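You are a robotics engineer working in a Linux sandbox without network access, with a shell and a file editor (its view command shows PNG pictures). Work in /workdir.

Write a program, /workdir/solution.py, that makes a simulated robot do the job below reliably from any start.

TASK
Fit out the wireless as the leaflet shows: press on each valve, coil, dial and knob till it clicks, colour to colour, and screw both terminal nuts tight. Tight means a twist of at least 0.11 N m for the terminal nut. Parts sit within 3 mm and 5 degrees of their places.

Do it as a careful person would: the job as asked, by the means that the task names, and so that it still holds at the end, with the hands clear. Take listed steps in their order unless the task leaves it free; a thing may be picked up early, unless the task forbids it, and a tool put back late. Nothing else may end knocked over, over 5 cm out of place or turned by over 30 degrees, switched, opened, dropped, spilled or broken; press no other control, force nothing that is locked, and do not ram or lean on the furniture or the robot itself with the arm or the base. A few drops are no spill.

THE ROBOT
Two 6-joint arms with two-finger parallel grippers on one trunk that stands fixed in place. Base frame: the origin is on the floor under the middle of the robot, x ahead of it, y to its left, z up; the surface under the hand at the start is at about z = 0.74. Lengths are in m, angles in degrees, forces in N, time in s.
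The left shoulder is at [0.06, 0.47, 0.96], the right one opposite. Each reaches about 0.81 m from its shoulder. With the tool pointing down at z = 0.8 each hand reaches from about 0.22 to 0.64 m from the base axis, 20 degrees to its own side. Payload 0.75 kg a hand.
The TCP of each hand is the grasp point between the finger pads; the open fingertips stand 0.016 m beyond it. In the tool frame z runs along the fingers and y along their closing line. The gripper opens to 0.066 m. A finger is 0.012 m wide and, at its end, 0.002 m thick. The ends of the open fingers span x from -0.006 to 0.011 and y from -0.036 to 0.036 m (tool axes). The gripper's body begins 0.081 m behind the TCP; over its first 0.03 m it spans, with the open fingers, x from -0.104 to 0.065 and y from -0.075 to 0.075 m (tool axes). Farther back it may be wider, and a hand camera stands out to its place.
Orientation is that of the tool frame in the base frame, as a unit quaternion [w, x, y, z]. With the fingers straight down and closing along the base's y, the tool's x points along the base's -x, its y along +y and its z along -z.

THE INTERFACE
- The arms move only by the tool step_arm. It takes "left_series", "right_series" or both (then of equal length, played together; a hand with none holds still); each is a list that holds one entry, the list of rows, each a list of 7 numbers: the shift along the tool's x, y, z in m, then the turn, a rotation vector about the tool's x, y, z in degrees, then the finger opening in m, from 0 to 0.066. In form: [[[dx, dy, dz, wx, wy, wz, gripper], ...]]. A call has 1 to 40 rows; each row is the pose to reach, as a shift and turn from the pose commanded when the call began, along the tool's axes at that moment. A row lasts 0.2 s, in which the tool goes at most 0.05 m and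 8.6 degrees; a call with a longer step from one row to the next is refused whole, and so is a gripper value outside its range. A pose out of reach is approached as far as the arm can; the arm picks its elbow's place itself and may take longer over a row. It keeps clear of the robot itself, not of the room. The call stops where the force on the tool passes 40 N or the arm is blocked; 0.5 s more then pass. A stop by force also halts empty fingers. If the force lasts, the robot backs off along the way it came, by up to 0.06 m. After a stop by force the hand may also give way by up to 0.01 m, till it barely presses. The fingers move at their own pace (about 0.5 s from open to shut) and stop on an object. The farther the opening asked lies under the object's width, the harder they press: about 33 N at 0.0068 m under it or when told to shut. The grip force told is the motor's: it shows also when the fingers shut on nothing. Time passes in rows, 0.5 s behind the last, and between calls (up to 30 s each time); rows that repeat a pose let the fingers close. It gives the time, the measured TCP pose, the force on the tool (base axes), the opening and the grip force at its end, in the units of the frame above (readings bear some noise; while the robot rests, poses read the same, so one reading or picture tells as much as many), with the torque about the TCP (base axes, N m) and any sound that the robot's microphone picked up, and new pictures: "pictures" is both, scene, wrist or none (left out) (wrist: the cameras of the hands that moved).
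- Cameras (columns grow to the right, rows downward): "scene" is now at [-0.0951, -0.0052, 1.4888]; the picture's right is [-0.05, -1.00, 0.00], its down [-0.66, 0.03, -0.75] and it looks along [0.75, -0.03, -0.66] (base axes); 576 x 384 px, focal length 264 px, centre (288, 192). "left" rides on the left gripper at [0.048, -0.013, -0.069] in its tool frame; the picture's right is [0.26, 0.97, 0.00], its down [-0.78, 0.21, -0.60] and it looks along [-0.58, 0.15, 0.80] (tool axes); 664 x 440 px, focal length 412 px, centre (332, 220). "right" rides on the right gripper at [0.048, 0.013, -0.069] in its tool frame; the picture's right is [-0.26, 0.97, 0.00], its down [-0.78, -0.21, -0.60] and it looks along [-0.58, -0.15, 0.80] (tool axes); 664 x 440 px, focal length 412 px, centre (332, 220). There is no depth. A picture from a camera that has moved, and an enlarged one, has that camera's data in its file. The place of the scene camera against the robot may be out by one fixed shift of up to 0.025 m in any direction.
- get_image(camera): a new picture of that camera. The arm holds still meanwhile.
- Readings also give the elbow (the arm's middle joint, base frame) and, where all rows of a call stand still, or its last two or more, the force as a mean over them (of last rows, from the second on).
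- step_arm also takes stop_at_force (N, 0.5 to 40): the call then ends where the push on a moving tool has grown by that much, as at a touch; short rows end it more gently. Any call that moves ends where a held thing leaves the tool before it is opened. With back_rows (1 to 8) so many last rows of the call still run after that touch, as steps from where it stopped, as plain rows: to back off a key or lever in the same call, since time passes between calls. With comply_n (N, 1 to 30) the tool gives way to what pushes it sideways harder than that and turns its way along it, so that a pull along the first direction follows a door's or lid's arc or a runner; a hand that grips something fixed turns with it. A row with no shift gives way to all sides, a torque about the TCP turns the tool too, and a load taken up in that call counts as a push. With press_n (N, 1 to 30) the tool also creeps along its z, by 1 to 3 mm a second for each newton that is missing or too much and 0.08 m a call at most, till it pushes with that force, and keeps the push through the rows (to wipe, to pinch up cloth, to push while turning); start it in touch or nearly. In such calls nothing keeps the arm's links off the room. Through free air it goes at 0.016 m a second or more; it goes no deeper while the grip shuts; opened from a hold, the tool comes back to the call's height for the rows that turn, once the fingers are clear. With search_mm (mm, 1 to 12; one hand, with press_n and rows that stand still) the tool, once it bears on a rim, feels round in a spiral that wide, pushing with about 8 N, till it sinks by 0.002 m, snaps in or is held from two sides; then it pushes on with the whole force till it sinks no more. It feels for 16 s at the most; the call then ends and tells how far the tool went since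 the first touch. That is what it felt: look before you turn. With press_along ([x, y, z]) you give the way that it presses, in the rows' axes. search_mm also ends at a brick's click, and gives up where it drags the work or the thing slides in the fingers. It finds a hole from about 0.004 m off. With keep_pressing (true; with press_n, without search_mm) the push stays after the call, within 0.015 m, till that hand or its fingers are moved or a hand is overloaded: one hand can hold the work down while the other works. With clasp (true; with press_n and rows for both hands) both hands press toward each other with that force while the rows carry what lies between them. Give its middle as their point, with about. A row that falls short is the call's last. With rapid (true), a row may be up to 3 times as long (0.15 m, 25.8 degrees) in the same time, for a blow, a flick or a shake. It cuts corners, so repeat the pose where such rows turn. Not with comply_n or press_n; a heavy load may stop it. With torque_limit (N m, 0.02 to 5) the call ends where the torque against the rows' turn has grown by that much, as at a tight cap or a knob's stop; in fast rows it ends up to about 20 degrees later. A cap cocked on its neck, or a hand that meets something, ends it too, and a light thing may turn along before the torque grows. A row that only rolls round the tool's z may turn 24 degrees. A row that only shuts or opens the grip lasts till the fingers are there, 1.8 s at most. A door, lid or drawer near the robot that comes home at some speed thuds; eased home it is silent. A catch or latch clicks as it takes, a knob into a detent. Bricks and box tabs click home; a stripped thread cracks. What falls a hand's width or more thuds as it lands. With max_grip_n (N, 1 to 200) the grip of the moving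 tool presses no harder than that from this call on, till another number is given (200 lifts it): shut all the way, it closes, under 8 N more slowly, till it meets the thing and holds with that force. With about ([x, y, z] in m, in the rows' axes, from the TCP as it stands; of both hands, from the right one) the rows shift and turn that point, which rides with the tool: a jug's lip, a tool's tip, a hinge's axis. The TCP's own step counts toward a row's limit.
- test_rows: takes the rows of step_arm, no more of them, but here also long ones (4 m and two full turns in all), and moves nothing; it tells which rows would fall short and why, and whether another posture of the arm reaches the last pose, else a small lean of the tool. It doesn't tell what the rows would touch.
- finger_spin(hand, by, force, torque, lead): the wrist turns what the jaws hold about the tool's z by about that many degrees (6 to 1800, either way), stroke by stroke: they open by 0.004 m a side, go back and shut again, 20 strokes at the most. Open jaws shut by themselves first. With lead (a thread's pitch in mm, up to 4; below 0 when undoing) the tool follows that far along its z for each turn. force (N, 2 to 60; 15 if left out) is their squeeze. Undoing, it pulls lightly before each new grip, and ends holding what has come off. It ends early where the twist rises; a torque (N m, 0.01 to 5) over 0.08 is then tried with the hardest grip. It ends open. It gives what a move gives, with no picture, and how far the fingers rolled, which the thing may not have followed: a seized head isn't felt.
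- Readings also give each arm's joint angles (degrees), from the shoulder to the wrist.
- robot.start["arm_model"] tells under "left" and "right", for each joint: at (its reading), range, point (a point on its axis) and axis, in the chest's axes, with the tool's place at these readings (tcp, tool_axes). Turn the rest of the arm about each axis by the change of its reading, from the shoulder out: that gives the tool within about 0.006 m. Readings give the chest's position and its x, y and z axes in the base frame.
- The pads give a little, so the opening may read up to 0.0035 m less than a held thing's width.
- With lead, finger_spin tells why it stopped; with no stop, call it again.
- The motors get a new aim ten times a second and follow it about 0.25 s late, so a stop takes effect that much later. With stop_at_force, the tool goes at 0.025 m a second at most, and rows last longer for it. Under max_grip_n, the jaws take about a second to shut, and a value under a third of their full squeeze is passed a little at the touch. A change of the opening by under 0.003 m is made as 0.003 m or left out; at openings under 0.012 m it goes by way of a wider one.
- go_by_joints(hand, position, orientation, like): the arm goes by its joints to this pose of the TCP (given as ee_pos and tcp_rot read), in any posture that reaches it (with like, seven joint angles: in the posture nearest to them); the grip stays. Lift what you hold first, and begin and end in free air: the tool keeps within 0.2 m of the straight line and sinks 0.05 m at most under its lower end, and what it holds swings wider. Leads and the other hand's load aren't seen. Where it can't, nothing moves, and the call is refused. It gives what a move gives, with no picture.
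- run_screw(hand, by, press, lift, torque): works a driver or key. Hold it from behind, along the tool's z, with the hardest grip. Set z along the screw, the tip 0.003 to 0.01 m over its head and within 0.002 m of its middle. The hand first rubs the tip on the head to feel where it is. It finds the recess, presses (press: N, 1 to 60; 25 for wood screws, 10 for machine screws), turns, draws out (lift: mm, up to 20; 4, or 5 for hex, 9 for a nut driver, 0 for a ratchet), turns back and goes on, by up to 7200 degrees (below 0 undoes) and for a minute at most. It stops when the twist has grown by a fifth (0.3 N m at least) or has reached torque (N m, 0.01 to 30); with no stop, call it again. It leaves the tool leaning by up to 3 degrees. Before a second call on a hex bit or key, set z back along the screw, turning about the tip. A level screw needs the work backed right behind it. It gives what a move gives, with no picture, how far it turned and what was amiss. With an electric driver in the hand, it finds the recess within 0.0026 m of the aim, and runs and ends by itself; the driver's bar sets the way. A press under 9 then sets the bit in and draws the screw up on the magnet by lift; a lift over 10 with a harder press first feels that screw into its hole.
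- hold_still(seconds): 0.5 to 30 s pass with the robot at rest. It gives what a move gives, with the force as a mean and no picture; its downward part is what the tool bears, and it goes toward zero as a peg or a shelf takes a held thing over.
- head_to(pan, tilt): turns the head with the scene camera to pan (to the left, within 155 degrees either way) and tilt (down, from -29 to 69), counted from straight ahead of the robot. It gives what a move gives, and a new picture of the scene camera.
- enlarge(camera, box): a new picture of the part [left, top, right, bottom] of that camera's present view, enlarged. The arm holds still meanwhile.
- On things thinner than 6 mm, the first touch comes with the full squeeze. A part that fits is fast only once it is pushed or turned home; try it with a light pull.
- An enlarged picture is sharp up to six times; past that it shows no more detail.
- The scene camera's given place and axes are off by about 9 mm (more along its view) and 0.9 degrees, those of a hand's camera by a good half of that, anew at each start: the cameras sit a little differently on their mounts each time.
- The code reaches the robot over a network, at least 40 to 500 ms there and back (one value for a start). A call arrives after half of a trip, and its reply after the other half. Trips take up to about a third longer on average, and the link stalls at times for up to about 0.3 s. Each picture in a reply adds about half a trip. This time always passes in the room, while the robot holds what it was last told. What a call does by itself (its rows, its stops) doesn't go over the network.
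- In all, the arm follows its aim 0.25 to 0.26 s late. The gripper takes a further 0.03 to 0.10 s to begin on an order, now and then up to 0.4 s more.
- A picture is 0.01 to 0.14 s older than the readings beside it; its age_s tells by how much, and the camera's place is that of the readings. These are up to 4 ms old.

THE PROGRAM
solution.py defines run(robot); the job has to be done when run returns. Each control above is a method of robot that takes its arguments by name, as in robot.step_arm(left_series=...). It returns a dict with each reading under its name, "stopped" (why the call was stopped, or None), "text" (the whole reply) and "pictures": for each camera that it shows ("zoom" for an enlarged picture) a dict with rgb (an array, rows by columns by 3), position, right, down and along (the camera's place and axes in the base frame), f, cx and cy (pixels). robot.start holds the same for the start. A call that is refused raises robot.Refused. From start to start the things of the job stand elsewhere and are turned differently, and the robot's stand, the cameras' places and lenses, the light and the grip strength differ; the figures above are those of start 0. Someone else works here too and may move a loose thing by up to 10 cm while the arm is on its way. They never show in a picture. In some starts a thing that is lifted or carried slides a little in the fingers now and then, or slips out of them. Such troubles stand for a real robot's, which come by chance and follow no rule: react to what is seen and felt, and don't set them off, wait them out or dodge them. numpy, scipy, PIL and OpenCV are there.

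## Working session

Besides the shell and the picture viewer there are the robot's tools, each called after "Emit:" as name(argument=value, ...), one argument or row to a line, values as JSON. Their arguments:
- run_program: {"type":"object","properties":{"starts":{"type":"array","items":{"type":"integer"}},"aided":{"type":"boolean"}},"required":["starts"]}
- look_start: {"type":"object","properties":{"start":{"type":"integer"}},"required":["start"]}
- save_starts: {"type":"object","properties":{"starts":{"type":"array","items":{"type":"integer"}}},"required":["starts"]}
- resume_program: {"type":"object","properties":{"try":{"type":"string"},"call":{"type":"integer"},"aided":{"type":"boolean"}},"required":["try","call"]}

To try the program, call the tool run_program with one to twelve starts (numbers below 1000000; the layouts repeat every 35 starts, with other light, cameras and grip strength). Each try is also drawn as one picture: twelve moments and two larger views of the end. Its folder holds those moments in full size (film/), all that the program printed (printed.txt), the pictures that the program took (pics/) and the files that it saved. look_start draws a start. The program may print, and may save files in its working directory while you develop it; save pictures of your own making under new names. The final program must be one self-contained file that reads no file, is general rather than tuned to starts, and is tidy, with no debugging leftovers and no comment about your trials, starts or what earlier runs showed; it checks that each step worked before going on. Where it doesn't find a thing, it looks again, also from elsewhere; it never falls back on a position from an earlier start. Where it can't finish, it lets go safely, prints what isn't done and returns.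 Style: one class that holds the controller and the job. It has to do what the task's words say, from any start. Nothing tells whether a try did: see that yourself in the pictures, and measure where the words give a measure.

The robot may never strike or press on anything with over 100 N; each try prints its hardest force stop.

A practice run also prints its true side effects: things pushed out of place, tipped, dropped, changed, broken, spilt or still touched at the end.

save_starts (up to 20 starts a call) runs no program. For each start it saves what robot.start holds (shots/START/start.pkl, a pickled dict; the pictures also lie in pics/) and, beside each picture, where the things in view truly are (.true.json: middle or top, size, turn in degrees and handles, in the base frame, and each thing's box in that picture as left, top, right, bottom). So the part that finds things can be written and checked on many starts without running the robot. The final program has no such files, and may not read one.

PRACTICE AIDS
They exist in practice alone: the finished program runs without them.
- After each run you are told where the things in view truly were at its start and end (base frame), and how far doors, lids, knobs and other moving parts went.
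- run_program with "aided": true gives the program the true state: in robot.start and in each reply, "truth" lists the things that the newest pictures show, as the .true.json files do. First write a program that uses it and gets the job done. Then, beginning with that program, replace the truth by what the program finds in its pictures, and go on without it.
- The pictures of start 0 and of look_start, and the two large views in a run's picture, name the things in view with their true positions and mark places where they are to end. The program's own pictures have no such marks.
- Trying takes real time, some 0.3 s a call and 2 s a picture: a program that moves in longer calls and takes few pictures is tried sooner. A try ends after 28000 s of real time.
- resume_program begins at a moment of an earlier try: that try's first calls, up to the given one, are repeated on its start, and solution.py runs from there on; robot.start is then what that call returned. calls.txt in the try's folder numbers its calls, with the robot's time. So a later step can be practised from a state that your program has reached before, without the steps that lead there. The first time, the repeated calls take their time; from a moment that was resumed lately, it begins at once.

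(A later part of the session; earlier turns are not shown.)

View /workdir/v/a.png

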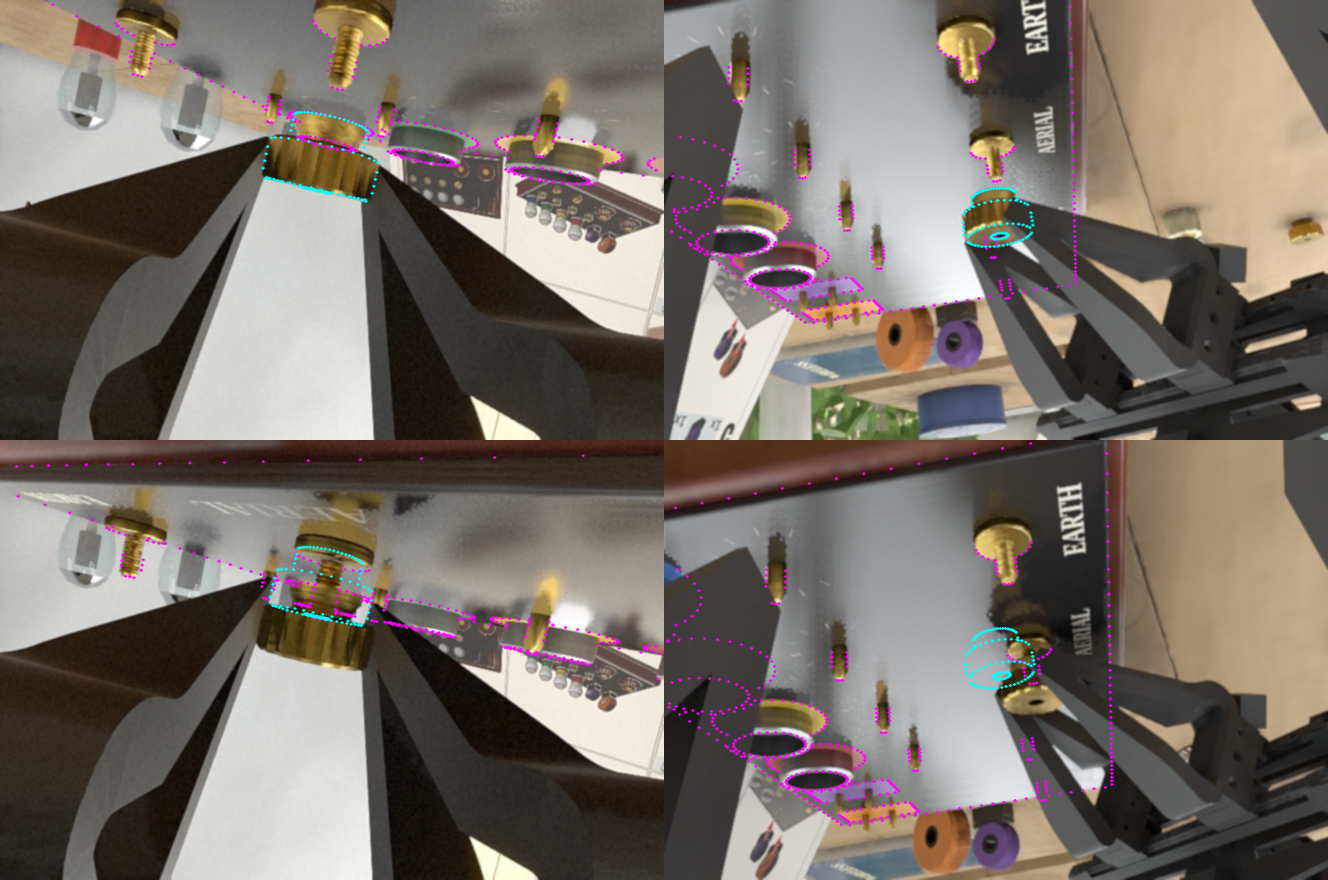

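```bash
cd /workdir && wc -l src/*.py && cat build.sh && cat devsol.py && ls
```

```text
  200 src/a_arm.py
  156 src/b_vis.py
  383 src/c_shapes.py
  265 src/d_motion.py
  219 src/e_sight.py
  121 src/f_find.py
  140 src/g_plan.py
  392 src/h_job.py
    4 src/z_run.py
 1880 total
#!/bin/sh
cd /workdir && cat src/[a-z]_*.py > sol.py
import sys; sys.path.insert(0,'/workdir')
from dev2 import *
def run(robot): Dev(robot).run()
D.pkl
FS.pkl
H33.pkl
H35.pkl
LAB.pkl
M.pkl
M10.pkl
S.pkl
S10.pkl
V.pkl
__pycache__
ba.py
ba2.py
build.sh
c1.py
core.py
dev.py
dev2.py
devsol.py
drop.py
dv.py
e1.py
e2.py
ed.py
eq.py
f1.py
f2.py
f3.py
f4.py
fc.py
fd.py
fe.py
fp.py
fs.py
fu.py
fv.py
fw.py
fx.py
g1.py
g2.py
g3.py
g4.py
g5.py
g6.py
g7.py
geo.py
hb.py
hf.py
hs.py
hv.py
jump.py
k1.py
k2.py
k3.py
k4.py
k5.py
k6.py
k7.py
kin.py
lay.py
lb.py
le.py
lg.py
looks.pkl
lv.py
m1.py
m2.py
m3.py
m4.py
mont.py
n1.py
n2.py
n3.py
nuts.py
o1.txt
o2.txt
off.py
p1.py
p2.py
pics
ps.py
q1.py
q10.py
q2.py
q3.py
q4.py
q5.py
q6.py
q7.py
q8.py
q9.py
r1.py
r2.py
rm.py
rr.sh
runs
safe_034.py
sh.py
shapes.py
shots
sight.py
sl.py
slip.py
sol.py
solution.py
src
src_029
src_030
src_035
src_036
src_039
src_040
src_041
src_047
src_051
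st.py
start0
sv.py
t1.py
t10.py
t11.py
t12.py
t13.py
t14.py
t15.py
t2.py
t3.py
t4.py
t5.py
t6.py
t7.py
t7b.py
t8.py
t9.py
tidy1.py
tidy2.py
tidy3.py
tl.py
tr.sh
u1.py
u2.py
u3.py
u4.py
u5.py
v
vis.py
w1.py
w2.py
w3.py
w4.py
w5.py
w6.py
xp.py
```

```bash
cd /workdir && sed -n 1,330p src/h_job.py
```

```text
    # ------------------------------------------------------------ handling the parts

    def bring(self, goal, height=0.0):
        """The posture that has the held part that high over where goal stands."""
        (_, t, R), near = self.in_hand(), self.posture(self.holder)
        if apart(self.carrying(), goal) > 0.05:
            return inverse(self.holder, goal.t + height * UP, goal.R @ R.T, t)
        return inverse(self.holder, goal.t + height * UP, goal.R @ R.T, t, 1.0 if goal.kind.flat else 0.02, near)

    def take(self, grasp):
        """Pick a part up as planned; gives where it is to go."""
        _, hand, part, lean, heading, goal, _ = grasp
        kind = part.kind
        place = next((place for place in PLACES if apart(self.on_panel(place), goal) < 0.012), None)
        for again in (False, True):
            part = self.inspect(hand, part, heading)
            pick, put = self.grips(hand, part, part, True), self.grips(hand, goal, place, place is None)
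            cost, _, _, lean, heading, _, turned = self.transfer(hand, part, pick, goal, put)
            if cost == np.inf:
                raise RuntimeError(f"the {hand} hand cannot get at the {kind.name}")
            self.reach_for(hand, part, *self.hold_on(part, lean, heading))
            if again or not kind.tall or not self.seems_gone(part):
                break
        self.wary[hand] += 4 * (np.abs(LEANS - lean) < 0.1)
        self.pick_up(hand, part, *self.hold_on(part, lean, heading))
        return goal._replace(R=turned)

    def reach_for(self, hand, part, pinch, R):
        """Bring the open hand over a part."""
        p, kind = self.grip_pose(part, pinch, R)[0], part.kind
        self.opening[hand], self.last_grip = gape(kind), part.t
        self.travel(hand, inverse(hand, p + (kind.pillars[0][2] / 1000 - kind.grip + 0.025) * way_up(R), R))

    def pick_up(self, hand, part, pinch, R):
        """Lower the hand round the part under it, by sight, and lift that."""
        p, kind = self.grip_pose(part, pinch, R)[0], part.kind
        self.loose = [other for other in self.loose if other is not part]
        self.move(hand, inverse(hand, p + 0.013 * way_up(R), R, near=self.posture(hand)), step=0.006)
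        for height in (0.005, 0.0):
            agree, seen = settle(self.view(hand, self.picture(hand)), part, 3, 5) or (0, None)
            if seen and agree < (0.35 if kind in (NUT, KNOB, DIAL) else 0.2):
                raise RuntimeError(f"the {kind.name} is no longer where it was")
            if agree > 0.5:
                part = seen
            self.nudge(hand, PINCH, part.t + part.R @ pinch + height * way_up(R))
        self.close_on(hand, part)
        self.origin = Part(kind, np.r_[part.t[:2], TABLE], self.carrying().R)
        self.move(hand, shifted(hand, self.posture(hand), self.pose(hand)[0] + 0.02 * UP), step=0.006)
        self.check_grip()
        self.see_held(hand, self.picture(hand))

    def close_on(self, hand, part):
        """Shut the fingers on a part that rests between them."""
        kind = part.kind
        self.set_fingers(hand, 0.0)
        if abs(self.width(hand) - kind.width) > 0.006:
            raise RuntimeError(f"the {kind.name} is not in the fingers")
        p, R = self.pose(hand)
        if kind.fall:
            skew = half_turns_off(azimuth(R[:, 1]) - azimuth(part.R[:, 0]))
            axes, pinch = turn(2, skew * kind.fall.yields) @ part.R, np.array(kind.fall.pinch)
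        else:
            axes, pinch = turn(2, azimuth(R[:, 1]) - np.pi / 2 * (1 + kind.flat)), kind.grip * UP
        centred = R.T @ (part.t + axes @ pinch - p) * [1, 0, 1]
        self.holder, self.held = hand, Part(kind, centred - R.T @ axes @ pinch, R.T @ axes)
        self.state[IN_HAND] = 0
        self.loosen()

    def regrip(self, hand, place):
        """Take a fresh hold of the part that sits loose on a place."""
        part = self.on_panel(place, place.kind.home + 0.001)
        self.ease(hand)
        for _ in range(2):
            self.nudge(hand, PINCH, part.t + (part.kind.grip + 0.003) * UP)
        self.close_on(hand, part)

    def loosen(self):
        """Allow for the part having shifted and pivoted between the pads."""
        lever = carried(self.in_hand().t - PINCH)
        self.forget(IN_HAND, lever @ spread([2.5, 0.5, 2.5], [1, 4, 1]) @ lever.T)

    def check_grip(self):
        if self.holder and self.width(self.holder) < self.held.kind.width - 0.008:
            self.last_grip, self.holder = self.carrying().t, None
            raise RuntimeError(f"the {self.held.kind.name} has slipped out")

    def let_go(self):
        """Open the fingers round the held part; gives it as it stands."""
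        hand, part = self.holder, self.carrying()
        self.ease(hand, 0.8)
        self.set_fingers(hand, part.kind.width + 0.009)
        self.holder = None
        return part

    def set_down(self, goal):
        """Stand the held part on the table."""
        hand = self.holder
        self.travel(hand, self.bring(goal, 0.015))
        self.loosen()
        self.see_held(hand, self.picture(hand))
        self.move(hand, self.bring(goal, 0.008), step=0.004)
        for height in (0.003, -0.002):
            self.nudge(hand, self.in_hand().t, goal.t + height * UP, touch=height < 0)
        kind, t, R = self.let_go()
        self.loose.append(Part(kind, np.r_[t[:2], TABLE], turn(2, azimuth(R[:, 0]))))
        self.park(hand)

    def make_room(self, part):
        """Move a standing neighbour away from a part that cannot be got at."""
        near = [other for other in self.loose if 0 < apart(other, part) < 0.15 and not other.kind.fall]
        for other in sorted(near, key=partial(apart, part)):
            picks = {hand: self.grips(hand, other, other, True) for hand in SIDE}
            grasps = [self.transfer(hand, other, picks[hand], spot, self.grips(hand, spot, None, True))
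                      for spot in self.free_spots(other.kind, ASIDE) for hand in SIDE if apart(spot, part) > 0.16]
            if grasps := [grasp for grasp in grasps if grasp.cost < np.inf]:
                return self.set_down(self.take(min(grasps, key=lambda grasp: grasp.cost)))
        raise RuntimeError(f"the {part.kind.name} cannot be got at")

    def turn_over(self, part):
        """Take one step towards standing a fallen part up, and see how it rests then."""
        hand, pinch = nearer_hand(part.t), part.kind.fall.pinch + LIFT
        cost, R, end = self.righting(hand, part)
        if cost == np.inf:
            return self.make_room(part)
        self.reach_for(hand, part, pinch, R)
        self.pick_up(hand, part, pinch, R)
        kind, t, axes = self.in_hand()
        self.set_down(Part(kind, end[0] + end[1] @ (t - PINCH), end[1] @ axes))
        if self.examine(self.loose[-1]) is None:
            raise RuntimeError(f"the {kind.name} is not where it was put")

    def watch(self, place, choice):
        """Bring the free hand to one of the poses in which its camera sees a place from beside the working hand."""
        hand, target, pillars = OTHER[self.holder], self.on_panel(place, 0.012).t, self.pillars(place)
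        p, R = self.pose(self.holder)
        busy = p + hand_points(self.holder, self.width(self.holder)) @ R.T + target - self.carrying().t
        busy, own, options = np.vstack([busy, busy + 0.025 * UP]), hand_points(hand, WIDEST), []
        for distance, lean, swing in lattice([0.2, 0.25, 0.3], [0.25, 0.5], np.radians(np.arange(-75, 76, 15))):
            at, axes = self.viewpoint(hand, target, distance, lean, azimuth(target - SHOULDER[hand]) + swing)
            points, sight = at + own @ axes.T, np.linspace(target, at + axes @ MOUNT[hand][0], 16)[2:]
            gaps = np.array([cdist(points, busy).min() - 0.03, self.clearance(points, pillars) - 0.02,
                             cdist(sight, busy).min() - 0.005, self.clearance(sight, pillars)])
            if gaps[:2].min() > 0 and stretch(hand, at, axes) < 0.59:
                cramped = (np.maximum(0, 0.02 - gaps) ** 2).sum() / 0.005**2
                alike = np.cos(azimuth(axes[:, 1]) - azimuth(R[:, 1])) ** 2
                cost = cramped + 3 * alike + 20 * distance + swing**2 + seed(hand, at, axes)[3] ** 2
                options.append((cost, swing, (at, axes)))
        poses = best_apart(options, 12)
        if not poses:
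            raise RuntimeError("there is no room for the other hand to watch")
        self.opening[hand] = WIDEST
        self.park(hand)
        self.travel(hand, inverse(hand, *poses[choice % len(poses)]))

    def look(self, place):
        """Look at the wireless and the held part from two or three sides, till a camera sees both."""
        self.check_grip()
        for push in PUSHES:
            self.loosen()
            self.jostle(push, self.holder)
            seen = []
            for camera, zoom in ((self.holder, 1.0), (OTHER[self.holder], 1.8), ("scene", 6.0)):
                if camera != "scene" or place.kind.tall or not all(seen[0]):
                    picture = self.picture(camera, self.carrying().t + 0.01 * UP, zoom)
                    wireless = self.see_wireless(camera, picture)
                    seen.append([wireless, (camera != "scene" or place.kind.tall) and self.see_held(camera, picture)])
            if any(map(all, seen)):
                return
        if not all(map(any, zip(*seen))):
            raise RuntimeError(f"the {place.kind.name} and its place are not both to be seen")

    def set_in(self, place, turned, feel):
        """Lower the held part onto its place, by sight alone or also by feel; tells whether it is seen to go on."""
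        hand, kind = self.holder, place.kind

        def goal():
            part = self.on_panel(place, kind.meets)
            return part._replace(R=part.R @ turned)

        def lower(height):
            self.nudge(hand, self.in_hand().t, goal().t + height * UP, touch=height < 0.001)
            return self.carrying().t - goal().t

        self.move(hand, self.bring(goal(), 0.02), self.bring(goal(), 0.015), step=0.004)
        lower(min(0.008, (self.carrying().t - goal().t)[2] - 0.002))
        self.look(place)
        off = self.carrying().t - goal().t
        for _ in range(4):
            if off[2] < 0.001 or off[2] < 0.0045 and np.linalg.norm(off[:2]) < 0.0006:
                break
            off = lower(min(0.0035, off[2] - 0.001))
        if feel:
            self.feel(hand)
        else:
            lower(-0.0025)
            lower(-0.0065)
        self.look(place)
        off = self.carrying().t - goal().t
        return off[2] < (-0.003 if kind is NUT else -0.0015) and np.linalg.norm(off[:2]) < 0.0045

    def press(self, place, clicks):
        """Press the held part home and let go, if need be with fresh holds; tells whether a new click was heard."""
        hand = self.holder
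        for _ in range(3):
            for _ in range(12):
                force, height = self.reply[hand + "_ft_force"][2], (self.carrying().t - self.on_panel(place).t)[2]
                if self.clicks > clicks or force > (33 if height < 0.006 else 14):
                    break
                if self.push(hand, self.carrying().t, 3.0)["stopped"]:
                    break
            if self.clicks <= clicks and not -0.02 < height < 0.004:
                break
            self.let_go()
            if self.clicks > clicks:
                return True
            self.regrip(hand, place)
        return False

    def fetch(self, place):
        """Get a part for a place into a grasp that can put it on; gives where it is to stand."""
        for _ in range(10):
            parts = [part for part in self.loose if part.kind.name == place.kind.name]
            if parts and all(part.kind.fall for part in parts):
                self.turn_over(parts[0])
            elif (grasp := self.plan(place)).cost == np.inf:
                self.make_room(grasp.part)
            elif grasp.goal.t[2] < TABLE + 0.02:
                self.set_down(self.take(grasp))
            else:
                return self.take(grasp)
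        raise RuntimeError(f"the {place.kind.name} cannot be brought to its place")

    def fit(self, place):
        """Fetch a part for a place and put it on: a nut is let go on its post, all else is pressed till it clicks."""
        goal = self.fetch(place)
        hand, clicks, turned = self.holder, self.clicks, self.wireless()[1].T @ goal.R
        self.travel(hand, self.bring(goal, place.kind.meets - place.kind.home + 0.026))
        self.watch(place, 0)
        self.look(place)
        for attempt in range(6):
            if attempt % 2:
                self.watch(place, attempt // 2 + 1)
            if not self.set_in(place, turned, feel=attempt in (2, 4)):
                continue
            if place.kind is NUT:
                self.let_go()
            elif not self.press(place, clicks):
                continue
            self.fitted.append(place)
            return
        raise RuntimeError(f"the {place.kind.name} does not go onto its place")

    def sight_wireless(self, hand):
        """Take a hand's bearings on the wireless; gives the view."""
        picture = self.picture(hand)
        for push in PUSHES:
            self.jostle(push, hand)
            if self.see_wireless(hand, picture):
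                return blinded(self.view(hand, picture), self.hands_in(hand))
        raise RuntimeError("the wireless is not where it was")

    def grip_nut(self, hand, place, tip):
        """Shut the hand on the nut on a post, with the point tip on the nut's axis."""
        for allowed in (0.002, 0.002, 0.003, 0.003, 0.004, 0.004, 0.004):
            (p, R), target = self.pose(hand), self.on_panel(place, 0.016).t
            if np.linalg.norm((p + R @ tip - target) * [1, 1, 0.8]) < allowed:
                self.set_fingers(hand, 0.0)
                return self.check_nut(hand)
            self.nudge(hand, tip, target)
            self.ease(hand)
        raise RuntimeError("the fingers do not get round the terminal nut")

    def check_nut(self, hand):
        if abs(self.width(hand) - NUT.width) > 0.004:
            raise RuntimeError("the terminal nut is not in the fingers")

    def wind_back(self, hand, angle):
        """Open the fingers round the nut and roll them back to an angle."""
        self.set_fingers(hand, 0.04)
        self.roll(hand, angle - self.aim[hand][5])

    def nut_height(self, hand, place):
        """How high over the panel the nut on a post is seen to stand."""
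        sights, doubt = [(self.sight_wireless(hand), NUT.outline)], spread([0.3, 0.3, 3], 0.3)
        guesses = [self.on_panel(place, height) for height in (0.004, 0.007, 0.01)]
        fits = [align(sights, t, R, doubt, spans=WIDE[1:]) for _, t, R in guesses]
        return (max(fits, key=lambda fit: fit.agree).t - self.on_panel(place).t)[2]

    def tighten(self, hand):
        """Turn a gripped nut on in small steps; gives the twist reached, which includes the wrist's friction."""
        twists = [0.0, 0.0]
        while np.mean(twists[-2:]) < TIGHT and twists[-1] < 1.3 * TIGHT and self.aim[hand][5] < 0.5:
            twists.append(-np.dot(self.roll(hand, 0.05)[hand + "_wrist_torque"], self.pose(hand)[1][:, 2]))
        self.check_nut(hand)
        return max(np.mean(sorted(twists)[-2:]), max(twists) / 1.3)

    def screw(self, place):
        """Turn the nut that sits on a post down till it is felt to be tight and seen to be down.

        The more often it is felt to stop, the less exactly it has to be seen down.
        """
        nut, tip = self.on_panel(place, 0.016).t, PINCH * [0, 0, 1]
        hand = nearer_hand(nut)
        for lean in np.arange(0, 0.6, 0.01):
            R = tool_axes(azimuth(nut - SHOULDER[hand]), lean)
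            if stretch(hand, nut - R @ tip, R) < 0.592:
                break
        self.opening[hand] = 0.044
        self.travel(hand, inverse(hand, nut + 0.04 * UP, R, tip))
        agree, seen = settle(self.sight_wireless(hand), self.on_panel(place, 0.009), 3, 0) or (0, None)
        if seen and agree < 0.4:
            self.fitted.remove(place)
            raise RuntimeError("the terminal nut is not on its post")
        self.move(hand, inverse(hand, self.on_panel(place, 0.022).t, R, tip), step=0.004)
        enough, allowed = TIGHT, 0.002
        for _ in range(18):
            self.wind_back(hand, -STROKE / 2)
            self.grip_nut(hand, place, tip)
            if not self.roll(hand, STROKE, torque_limit=0.08)["stopped"]:
                continue
            self.wind_back(hand, -0.3)
            allowed += 0.001
            if self.nut_height(hand, place) < NUT.home + allowed:
                self.grip_nut(hand, place, PINCH)
                twist = self.tighten(hand)
                if twist >= enough:
                    self.set_fingers(hand, 0.044)
                    self.tight.append(place)
                    return
```

```bash
cd /workdir && sed -n 330,400p src/h_job.py; cat src/d_motion.py
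```

```text
                    return
                enough = 0.8 * TIGHT if twist > 0.8 * TIGHT else TIGHT
        raise RuntimeError("the terminal nut does not get tight")

    # ------------------------------------------------------------ the job

    def withdraw(self):
        """Put back what is held, and take both hands away."""
        for hand in SIDE:
            if hand != self.holder and self.opening[hand] == 0:
                self.set_fingers(hand, self.width(hand) + 0.012)
            q, (p, _) = self.posture(hand), self.pose(hand)
            if p[2] < 0.93:
                self.move(hand, shifted(hand, q, np.r_[p[:2], 0.95]), step=0.012)
            if hand != self.holder:
                self.park(hand)
        if self.holder:
            self.check_grip()
            self.set_down(self.origin)

    def prepare(self):
        """Empty the hands, learn the errors of the arms, and find everything."""
        self.withdraw()
        for hand in SIDE:
            if hand not in self.calibrated:
                self.see_fingers(hand)
                self.find_wireless()
                self.calibrate(hand)
        self.survey()
        self.ready = True

    def finish(self, place):
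        """Do what is still to be done at a place."""
        if place not in self.fitted:
            self.fit(place)
        if place.kind is NUT and place not in self.tight:
            self.park_both()
            self.screw(place)

    def attempt(self, step, *args):
        """Take a step of the job, starting afresh after each mishap; tells whether it worked."""
        for _ in range(5):
            try:
                if not self.ready:
                    self.prepare()
                self.park_both()
                step(*args)
                return True
            except (RuntimeError, ValueError, self.robot.Refused) as mishap:
                print(f"Mishap: {mishap}.")
                self.ready = False
        return False

    def run(self):
        """Work through the leaflet, going over each of its steps twice in case a place had to be left."""
        for step in LEAFLET:
            for place in 2 * self.in_order(step):
                self.attempt(self.finish, place)
                self.wary = {hand: 0 * LEANS for hand in SIDE}
        self.attempt(self.withdraw)
        undone = [f"{place.kind.name} not fitted" for place in PLACES if place not in self.fitted]
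        undone += ["terminal nut not tight" for place in self.fitted if place.kind is NUT and place not in self.tight]
        print("Not done: " + "; ".join(undone) + "." if undone else "The wireless is fitted out.")
# ---------------------------------------------------------------- the controller and the job

# The filter's state: for each arm the offsets and the play of its joints and the error of its camera; the place and
# heading of the wireless; the shift and turn of the part in the hand; and the error of the head's camera.
OFFSET, PLAY, CAMERA = ({hand: slice(k + 18 * i, k + 6 + 18 * i) for i, hand in enumerate(SIDE)} for k in (0, 6, 12))
WIRELESS, IN_HAND, HEAD, STATES = slice(36, 39), slice(39, 45), slice(45, 51), 51
PLAY_SIZE = np.radians([0.15, 0.15, 0.2, 0.4, 0.6, 0.3])
BACKLASH = np.radians([0.7, -0.7, 1.4, -1.4, 2.1, -2.1])
PINCH = np.array([0.002, 0.0, 0.008])
FOOTPRINT = np.array([0.18, 0.105])
SEARCH = lattice(range(-8, 9), range(-8, 9), range(-22, 23))
PUSHES = (0.0005, 0.003, 0.008)
STROKE, TIGHT = np.radians(270), 0.3
LEANS = np.radians(np.arange(0, 79, 3))
LIFT = 0.0025 * UP
FRONT = [(0.35, 0.0), (0.35, 0.14), (0.35, -0.14)]
SIDES = [(x, y * side) for x, y in ((0.37, 0.26), (0.47, 0.28), (0.47, 0.39)) for side in (1, -1)]
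ASIDE = [(x, 0.51 * side) for x in (0.42, 0.52, 0.62) for side in (1, -1)] + SIDES
Grasp = namedtuple("Grasp", "cost hand part lean heading goal turned")


def best_apart(options, margin):
    """Of options (cost, bearing, pose), the cheapest poses whose bearings lie apart, within a margin of cost."""
    chosen = []
    for cost, bearing, pose in sorted(options, key=lambda option: option[0]):
        if cost < np.inf and all(abs(bearing - other) > 0.5 and cost < least + margin for least, other, _ in chosen):
            chosen.append((cost, bearing, pose))
    return [pose for _, _, pose in chosen]


class Fitter:
    """Moves the arms by sight and does the job; a step that fails its check raises RuntimeError and is begun anew."""

    def __init__(self, robot):
        self.robot = robot
        self.reply = robot.start
        self.aim = {hand: self.joints(hand) + self.lead(hand) for hand in SIDE}
        self.astray = {hand: np.zeros(6) for hand in SIDE}
        self.opening = {hand: WIDEST for hand in SIDE}
        self.last_seen = dict(self.aim)
        self.mount = dict(MOUNT)
        arm = np.r_[np.radians([1.2, 1.0, 1.2, 2.5, 2.5, 2.5]), PLAY_SIZE, [0.0007] * 3, np.radians([0.3] * 3)]
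        self.state = np.zeros(STATES)
        self.state[WIRELESS] = 0.56, 0.0, -np.pi / 2
        self.doubt = np.diag(np.r_[arm, arm, np.zeros(15)] ** 2)
        self.doubt[HEAD, HEAD] = spread(14, 0.7)
        self.head = None
        self.holder = self.held = self.origin = self.last_grip = None
        self.loose, self.fitted, self.tight, self.calibrated = [], [], [], []
        self.wary = {hand: 0 * LEANS for hand in SIDE}
        self.clicks = 0
        self.ready = False

    # ------------------------------------------------------------ moving

    def call(self, name, **args):
        """Use a control, keep its readings, and count the clicks that are heard."""
        reply = getattr(self.robot, name)(**args)
        if "left_ee_pos" in reply:
            self.reply = reply
        heard = str(reply.get("heard"))
        self.clicks += ("snap" in heard or "click" in heard) - ("pop" in heard)
        return reply

    def joints(self, hand):
        """The motors' angles, sharpened by the finer reading of the tool's place."""
        q = np.radians(self.reply[hand + "_joint angles"])[[0, 1, 3, 4, 5, 6]]
        q[[0, 3, 5]] *= -SIDE[hand]
        p, _, J = forward(hand, q)
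        return q + J[:3].T @ np.linalg.solve(J[:3] @ J[:3].T + 0.005 * np.eye(3), self.reply[hand + "_ee_pos"] - p)

    def lead(self, hand):
        """How far the motors' aims lie from the joints, told by the force readings of a hand that touches nothing."""
        _, R, J = forward(hand, self.joints(hand))
        wrench = np.r_[self.reply[hand + "_ft_force"], self.reply[hand + "_wrist_torque"]]
        return -wrench @ carried(-HAND * R[:, 2]) @ J / STIFFNESS

    def joint_errors(self, hand):
        return self.state[OFFSET[hand]] + self.state[PLAY[hand]]

    def posture(self, hand):
        return self.joints(hand) + self.joint_errors(hand)

    def pose(self, hand):
        return forward(hand, self.posture(hand))[:2]

    def width(self, hand):
        return self.reply[hand + "_gripper_width"]

    def play(self, hand, rows, aim, **options):
        """Play rows of shifts and turns that end at a joint aim."""
        rows = np.round(np.array(rows) * [1, 1, 1, *[180 / np.pi] * 3], 5).tolist()
        rows = [[*row, self.opening[hand]] for row in rows]
        reply = self.call("step_arm", **{hand + "_series": [rows]}, **options)
        q, reply["short"] = self.joints(hand), any("out of reach" in key for key in reply)
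        if reply["short"] or reply["stopped"]:
            aim, self.astray[hand] = q + sag(hand, q), np.zeros(6)
        self.aim[hand] = aim if abs(aim[3] - q[3]) < 0.1 else inverse(hand, *forward(hand, aim)[:2], near=q)
        return reply

    def send(self, hand, aims, **options):
        """Go through a list of joint aims, with more rows where a step would be too long."""
        steps = [self.aim[hand]]
        for q in aims:
            (p0, R0, _), (p1, R1, _) = forward(hand, steps[-1]), forward(hand, q)
            n = int(max(np.linalg.norm(p1 - p0) / 0.042, np.linalg.norm(log(R0.T @ R1)) / 0.12)) + 1
            steps += list(np.linspace(steps[-1], q, n + 1)[1:])
        for k in range(1, len(steps), 20):
            batch = steps[k:k + 20]
            (p0, R0, _), *poses = (forward(hand, q - sag(hand, q)) for q in [self.aim[hand], *batch])
            rows = [np.r_[R0.T @ (p - p0), log(R0.T @ R)] for p, R, _ in poses]
            reply = self.play(hand, rows, batch[-1], **options)
            if reply["short"] or reply["stopped"]:
                break
        return reply

    def hop(self, hand, aim):
        """Go a short way by the joints, which also works with a straight wrist."""
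        (p, R, _), side = forward(hand, aim - sag(hand, aim)), -SIDE[hand]
        like = np.insert(np.degrees(aim) * [side, 1, 1, side, 1, side], 2, 0)
        self.call("go_by_joints", hand=hand, position=p.tolist(), like=like.tolist(),
                  orientation=np.roll(Rotation.from_matrix(R).as_quat(), 1).tolist())
        self.aim[hand] = inverse(hand, *forward(hand, aim)[:2], near=self.joints(hand))

    def unlock(self, hand):
        """Bend an elbow that has gone straight or through straight; tells whether it had."""
        q = self.joints(hand)
        if q[2] < LOCKED:
            self.hop(hand, q + (STRAIGHTEST + 0.1 - q[2]) * np.array([0, -0.53, 1, 0, -0.47, 0]))
        return q[2] < LOCKED

    def move(self, hand, *goals, step=0.03):
        """Go through postures in straight lines, hopping past where the arm falls short with a straight wrist."""
        self.unlock(hand)
        errors = self.joint_errors(hand)
        path = [q - errors for a, b in zip((self.posture(hand), *goals), goals) for q in between(hand, a, b, step)]
        path = np.clip(path, *JOINT_ENDS)
        for _ in range(4):
            reply = self.send(hand, leading(hand, self.joints(hand), self.aim[hand], path))
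            if reply["stopped"] or not (self.unlock(hand) or reply["short"]):
                break
            path = path[min(np.linalg.norm((path - self.joints(hand))[:, :3], axis=1).argmin() + 2, len(path) - 1):]
            if abs(self.joints(hand)[4]) < 0.12:
                self.hop(hand, path[0])
        if reply["stopped"] or reply["short"]:
            self.check_grip()
            raise RuntimeError(f"the {hand} hand does not get where it is to go")
        astray = self.joints(hand) + np.clip(self.lead(hand), *1.3 * friction(hand, path[-1])) - self.aim[hand]
        self.aim[hand], self.astray[hand] = self.aim[hand] + 0.25 * astray, 0.75 * astray

    def nudge(self, hand, tip, target, touch=False):
        """Bring a point of the tool to a target close by.

        The arm takes turns only coarsely, so this looks for the plain shift that drags the joints there through
        their friction.
        """
        q, (p, R, J) = self.joints(hand), forward(hand, self.posture(hand))
        aim_p, aim_R, aim_J = forward(hand, self.aim[hand])
        winding = np.linalg.solve(aim_J.T @ aim_J + 1e-5 * np.eye(6), aim_J[:3].T)
        (low, high), effect = friction(hand, q), (carried(R @ tip) @ J)[:3]
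        shift = way = target - p - R @ tip
        for cell in (0.001, 0.0002, 0.00005):
            shifts = shift + cell * SEARCH
            lead = self.aim[hand] + self.astray[hand] - q + shifts @ winding.T
            miss = (lead - np.clip(lead, low, high)) @ effect.T - way
            shift = shifts[(miss**2 @ [1, 1, 0.3] + (shifts - way) ** 2 @ [0.015, 0.015, 0.002]).argmin()]
        n = int(np.linalg.norm(shift) / 0.003) + 2
        rows = np.outer(np.arange(1, n + 1) / n, np.r_[shift @ aim_R, 0, 0, 0])
        if not self.play(hand, rows, inverse(hand, aim_p + shift, aim_R, near=self.aim[hand]))["stopped"] and not touch:
            gone = self.joints(hand) - q
            lead = np.select([gone > 0.002, gone < -0.002], [high, low], np.clip(self.lead(hand), low, high))
            self.astray[hand] += 0.6 * (self.joints(hand) + lead - self.aim[hand] - self.astray[hand])

    def roll(self, hand, by, **options):
        n = int(abs(by) / 0.4) + 1
        return self.play(hand, np.outer(np.arange(1, n + 1) / n, ROLL * by), self.aim[hand] + ROLL * by, **options)

    def set_fingers(self, hand, opening, **options):
        self.opening[hand] = float(min(opening, WIDEST))
        return self.play(hand, np.zeros((3, 6)), self.aim[hand], **options)

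    def push(self, hand, point, newtons):
        """Bear down that much harder at a point, by winding up each joint with the torque that it takes."""
        p, _, J = forward(hand, self.posture(hand))
        wind = (carried(point - p) @ J)[2] * -newtons / STIFFNESS
        return self.send(hand, [self.aim[hand] + wind * k for k in (1 / 3, 2 / 3, 1, 1)])

    def feel(self, hand):
        """Bear down lightly and feel round for the way in."""
        down = (-UP @ self.pose(hand)[1]).tolist()
        if not self.play(hand, np.zeros((3, 6)), self.aim[hand], press_n=8, search_mm=3, press_along=down)["stopped"]:
            self.aim[hand], self.astray[hand] = self.joints(hand) + self.lead(hand), np.zeros(6)

    def ease(self, hand, share=1.0):
        """Take that share of the push off the joints."""
        back = self.joints(hand) + friction(hand, self.aim[hand]).mean(0) - self.astray[hand] - self.aim[hand]
        return self.send(hand, [self.aim[hand] + back * share * k for k in (1 / 3, 2 / 3, 1)])

    # ------------------------------------------------------------ keeping clear

    def wireless(self):
        x, y, heading = self.state[WIRELESS]
        return np.array([x, y, TABLE]), turn(2, heading)

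    def on_panel(self, place, height=0.0):
        """A part of the place's kind, upright at that height over the place."""
        t, R = self.wireless()
        return Part(place.kind, t + R @ [*place.at, PANEL] / 1000 + height * UP, R)

    def pillars(self, but=None):
        """All that stands on the table and the panel, but for one part or place, as rows of x, y, radius, foot, top."""
        parts = [part for part in self.loose if part is not but]
        parts += [self.on_panel(place, place.kind.home) for place in self.fitted if place is not but]
        rows = [[*(t + R[:, 1] * y / 1000)[:2], r / 1000, t[2], t[2] + top / 1000]
                for kind, t, R in parts for y, r, top in kind.pillars]
        for place in PLACES:
            if place not in self.fitted and place is not but:
                t = self.on_panel(place).t
                rows.append([*t[:2], 0.018 if place.kind.tall else 0.01, t[2], t[2] + place.kind.meets])
        return np.array(rows).reshape(-1, 5)

    def clearance(self, points, pillars, slack=0.0):
        """The least gap between the points and anything; slack lets each come nearer to the ground under it."""
        t, R = self.wireless()
        z = points[:, 2] - TABLE
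        chassis = np.maximum((np.abs((points - t) @ R[:, :2]) - FOOTPRINT).max(1), z + slack - PANEL / 1000)
        trunk = np.maximum(points[:, 0] - 0.21, z - 0.1)
        aside = np.hypot(points[:, :1] - pillars[:, 0], points[:, 1:2] - pillars[:, 1]) - pillars[:, 2]
        parts = np.maximum(aside, points[:, 2:] - pillars[:, 4])
        return min(gaps.min() for gaps in (z + slack, chassis, trunk, parts))

    def room(self, points, pillars):
        """The least gap, seen from above, between the points and the wireless or a pillar."""
        t, R = self.wireless()
        aside = np.hypot(points[:, :1] - pillars[:, 0], points[:, 1:2] - pillars[:, 1]) - pillars[:, 2]
        return min(aside.min(), (np.abs((points - t) @ R[:, :2]) - FOOTPRINT).max(1).min())

    def skin(self, hand):
        """Points round the hand and what it holds, in the tool frame."""
        points = hand_points(hand, self.width(hand))
        if self.holder == hand:
            points = np.vstack([points, hull_of(self.in_hand())])
        return points

    def travel(self, hand, goal):
        """Go to a posture: straight up as far as it takes to clear everything, across, and straight down."""
        ends = [(q, forward(hand, q)[0]) for q in (self.posture(hand), goal)]
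        points, pillars = self.skin(hand), self.pillars()
        for height in min(p[2] for _, p in ends) + np.arange(0, 0.25, 0.015):
            stops = [shifted(hand, q, np.r_[p[:2], max(p[2], height)]) for q, p in ends]
            poses = (forward(hand, q) for q in stops[:1] + between(hand, *stops, 0.025))
            if all(self.clearance(p + points @ R.T, pillars) > 0.022 for p, R, _ in poses):
                break
        way = [q for q, (_, p) in zip(stops, ends) if p[2] < height]
        self.move(hand, *way, goal)

    def park(self, hand):
        home = np.array([0.35, 0.42 * SIDE[hand], 1.0])
        if np.linalg.norm(self.pose(hand)[0] - home) > 0.03:
            self.travel(hand, inverse(hand, home, tool_axes(0, 0.15)))

    def park_both(self):
        for hand in sorted(SIDE, key=lambda hand: -self.pose(hand)[0][2]):
            self.park(hand)
```

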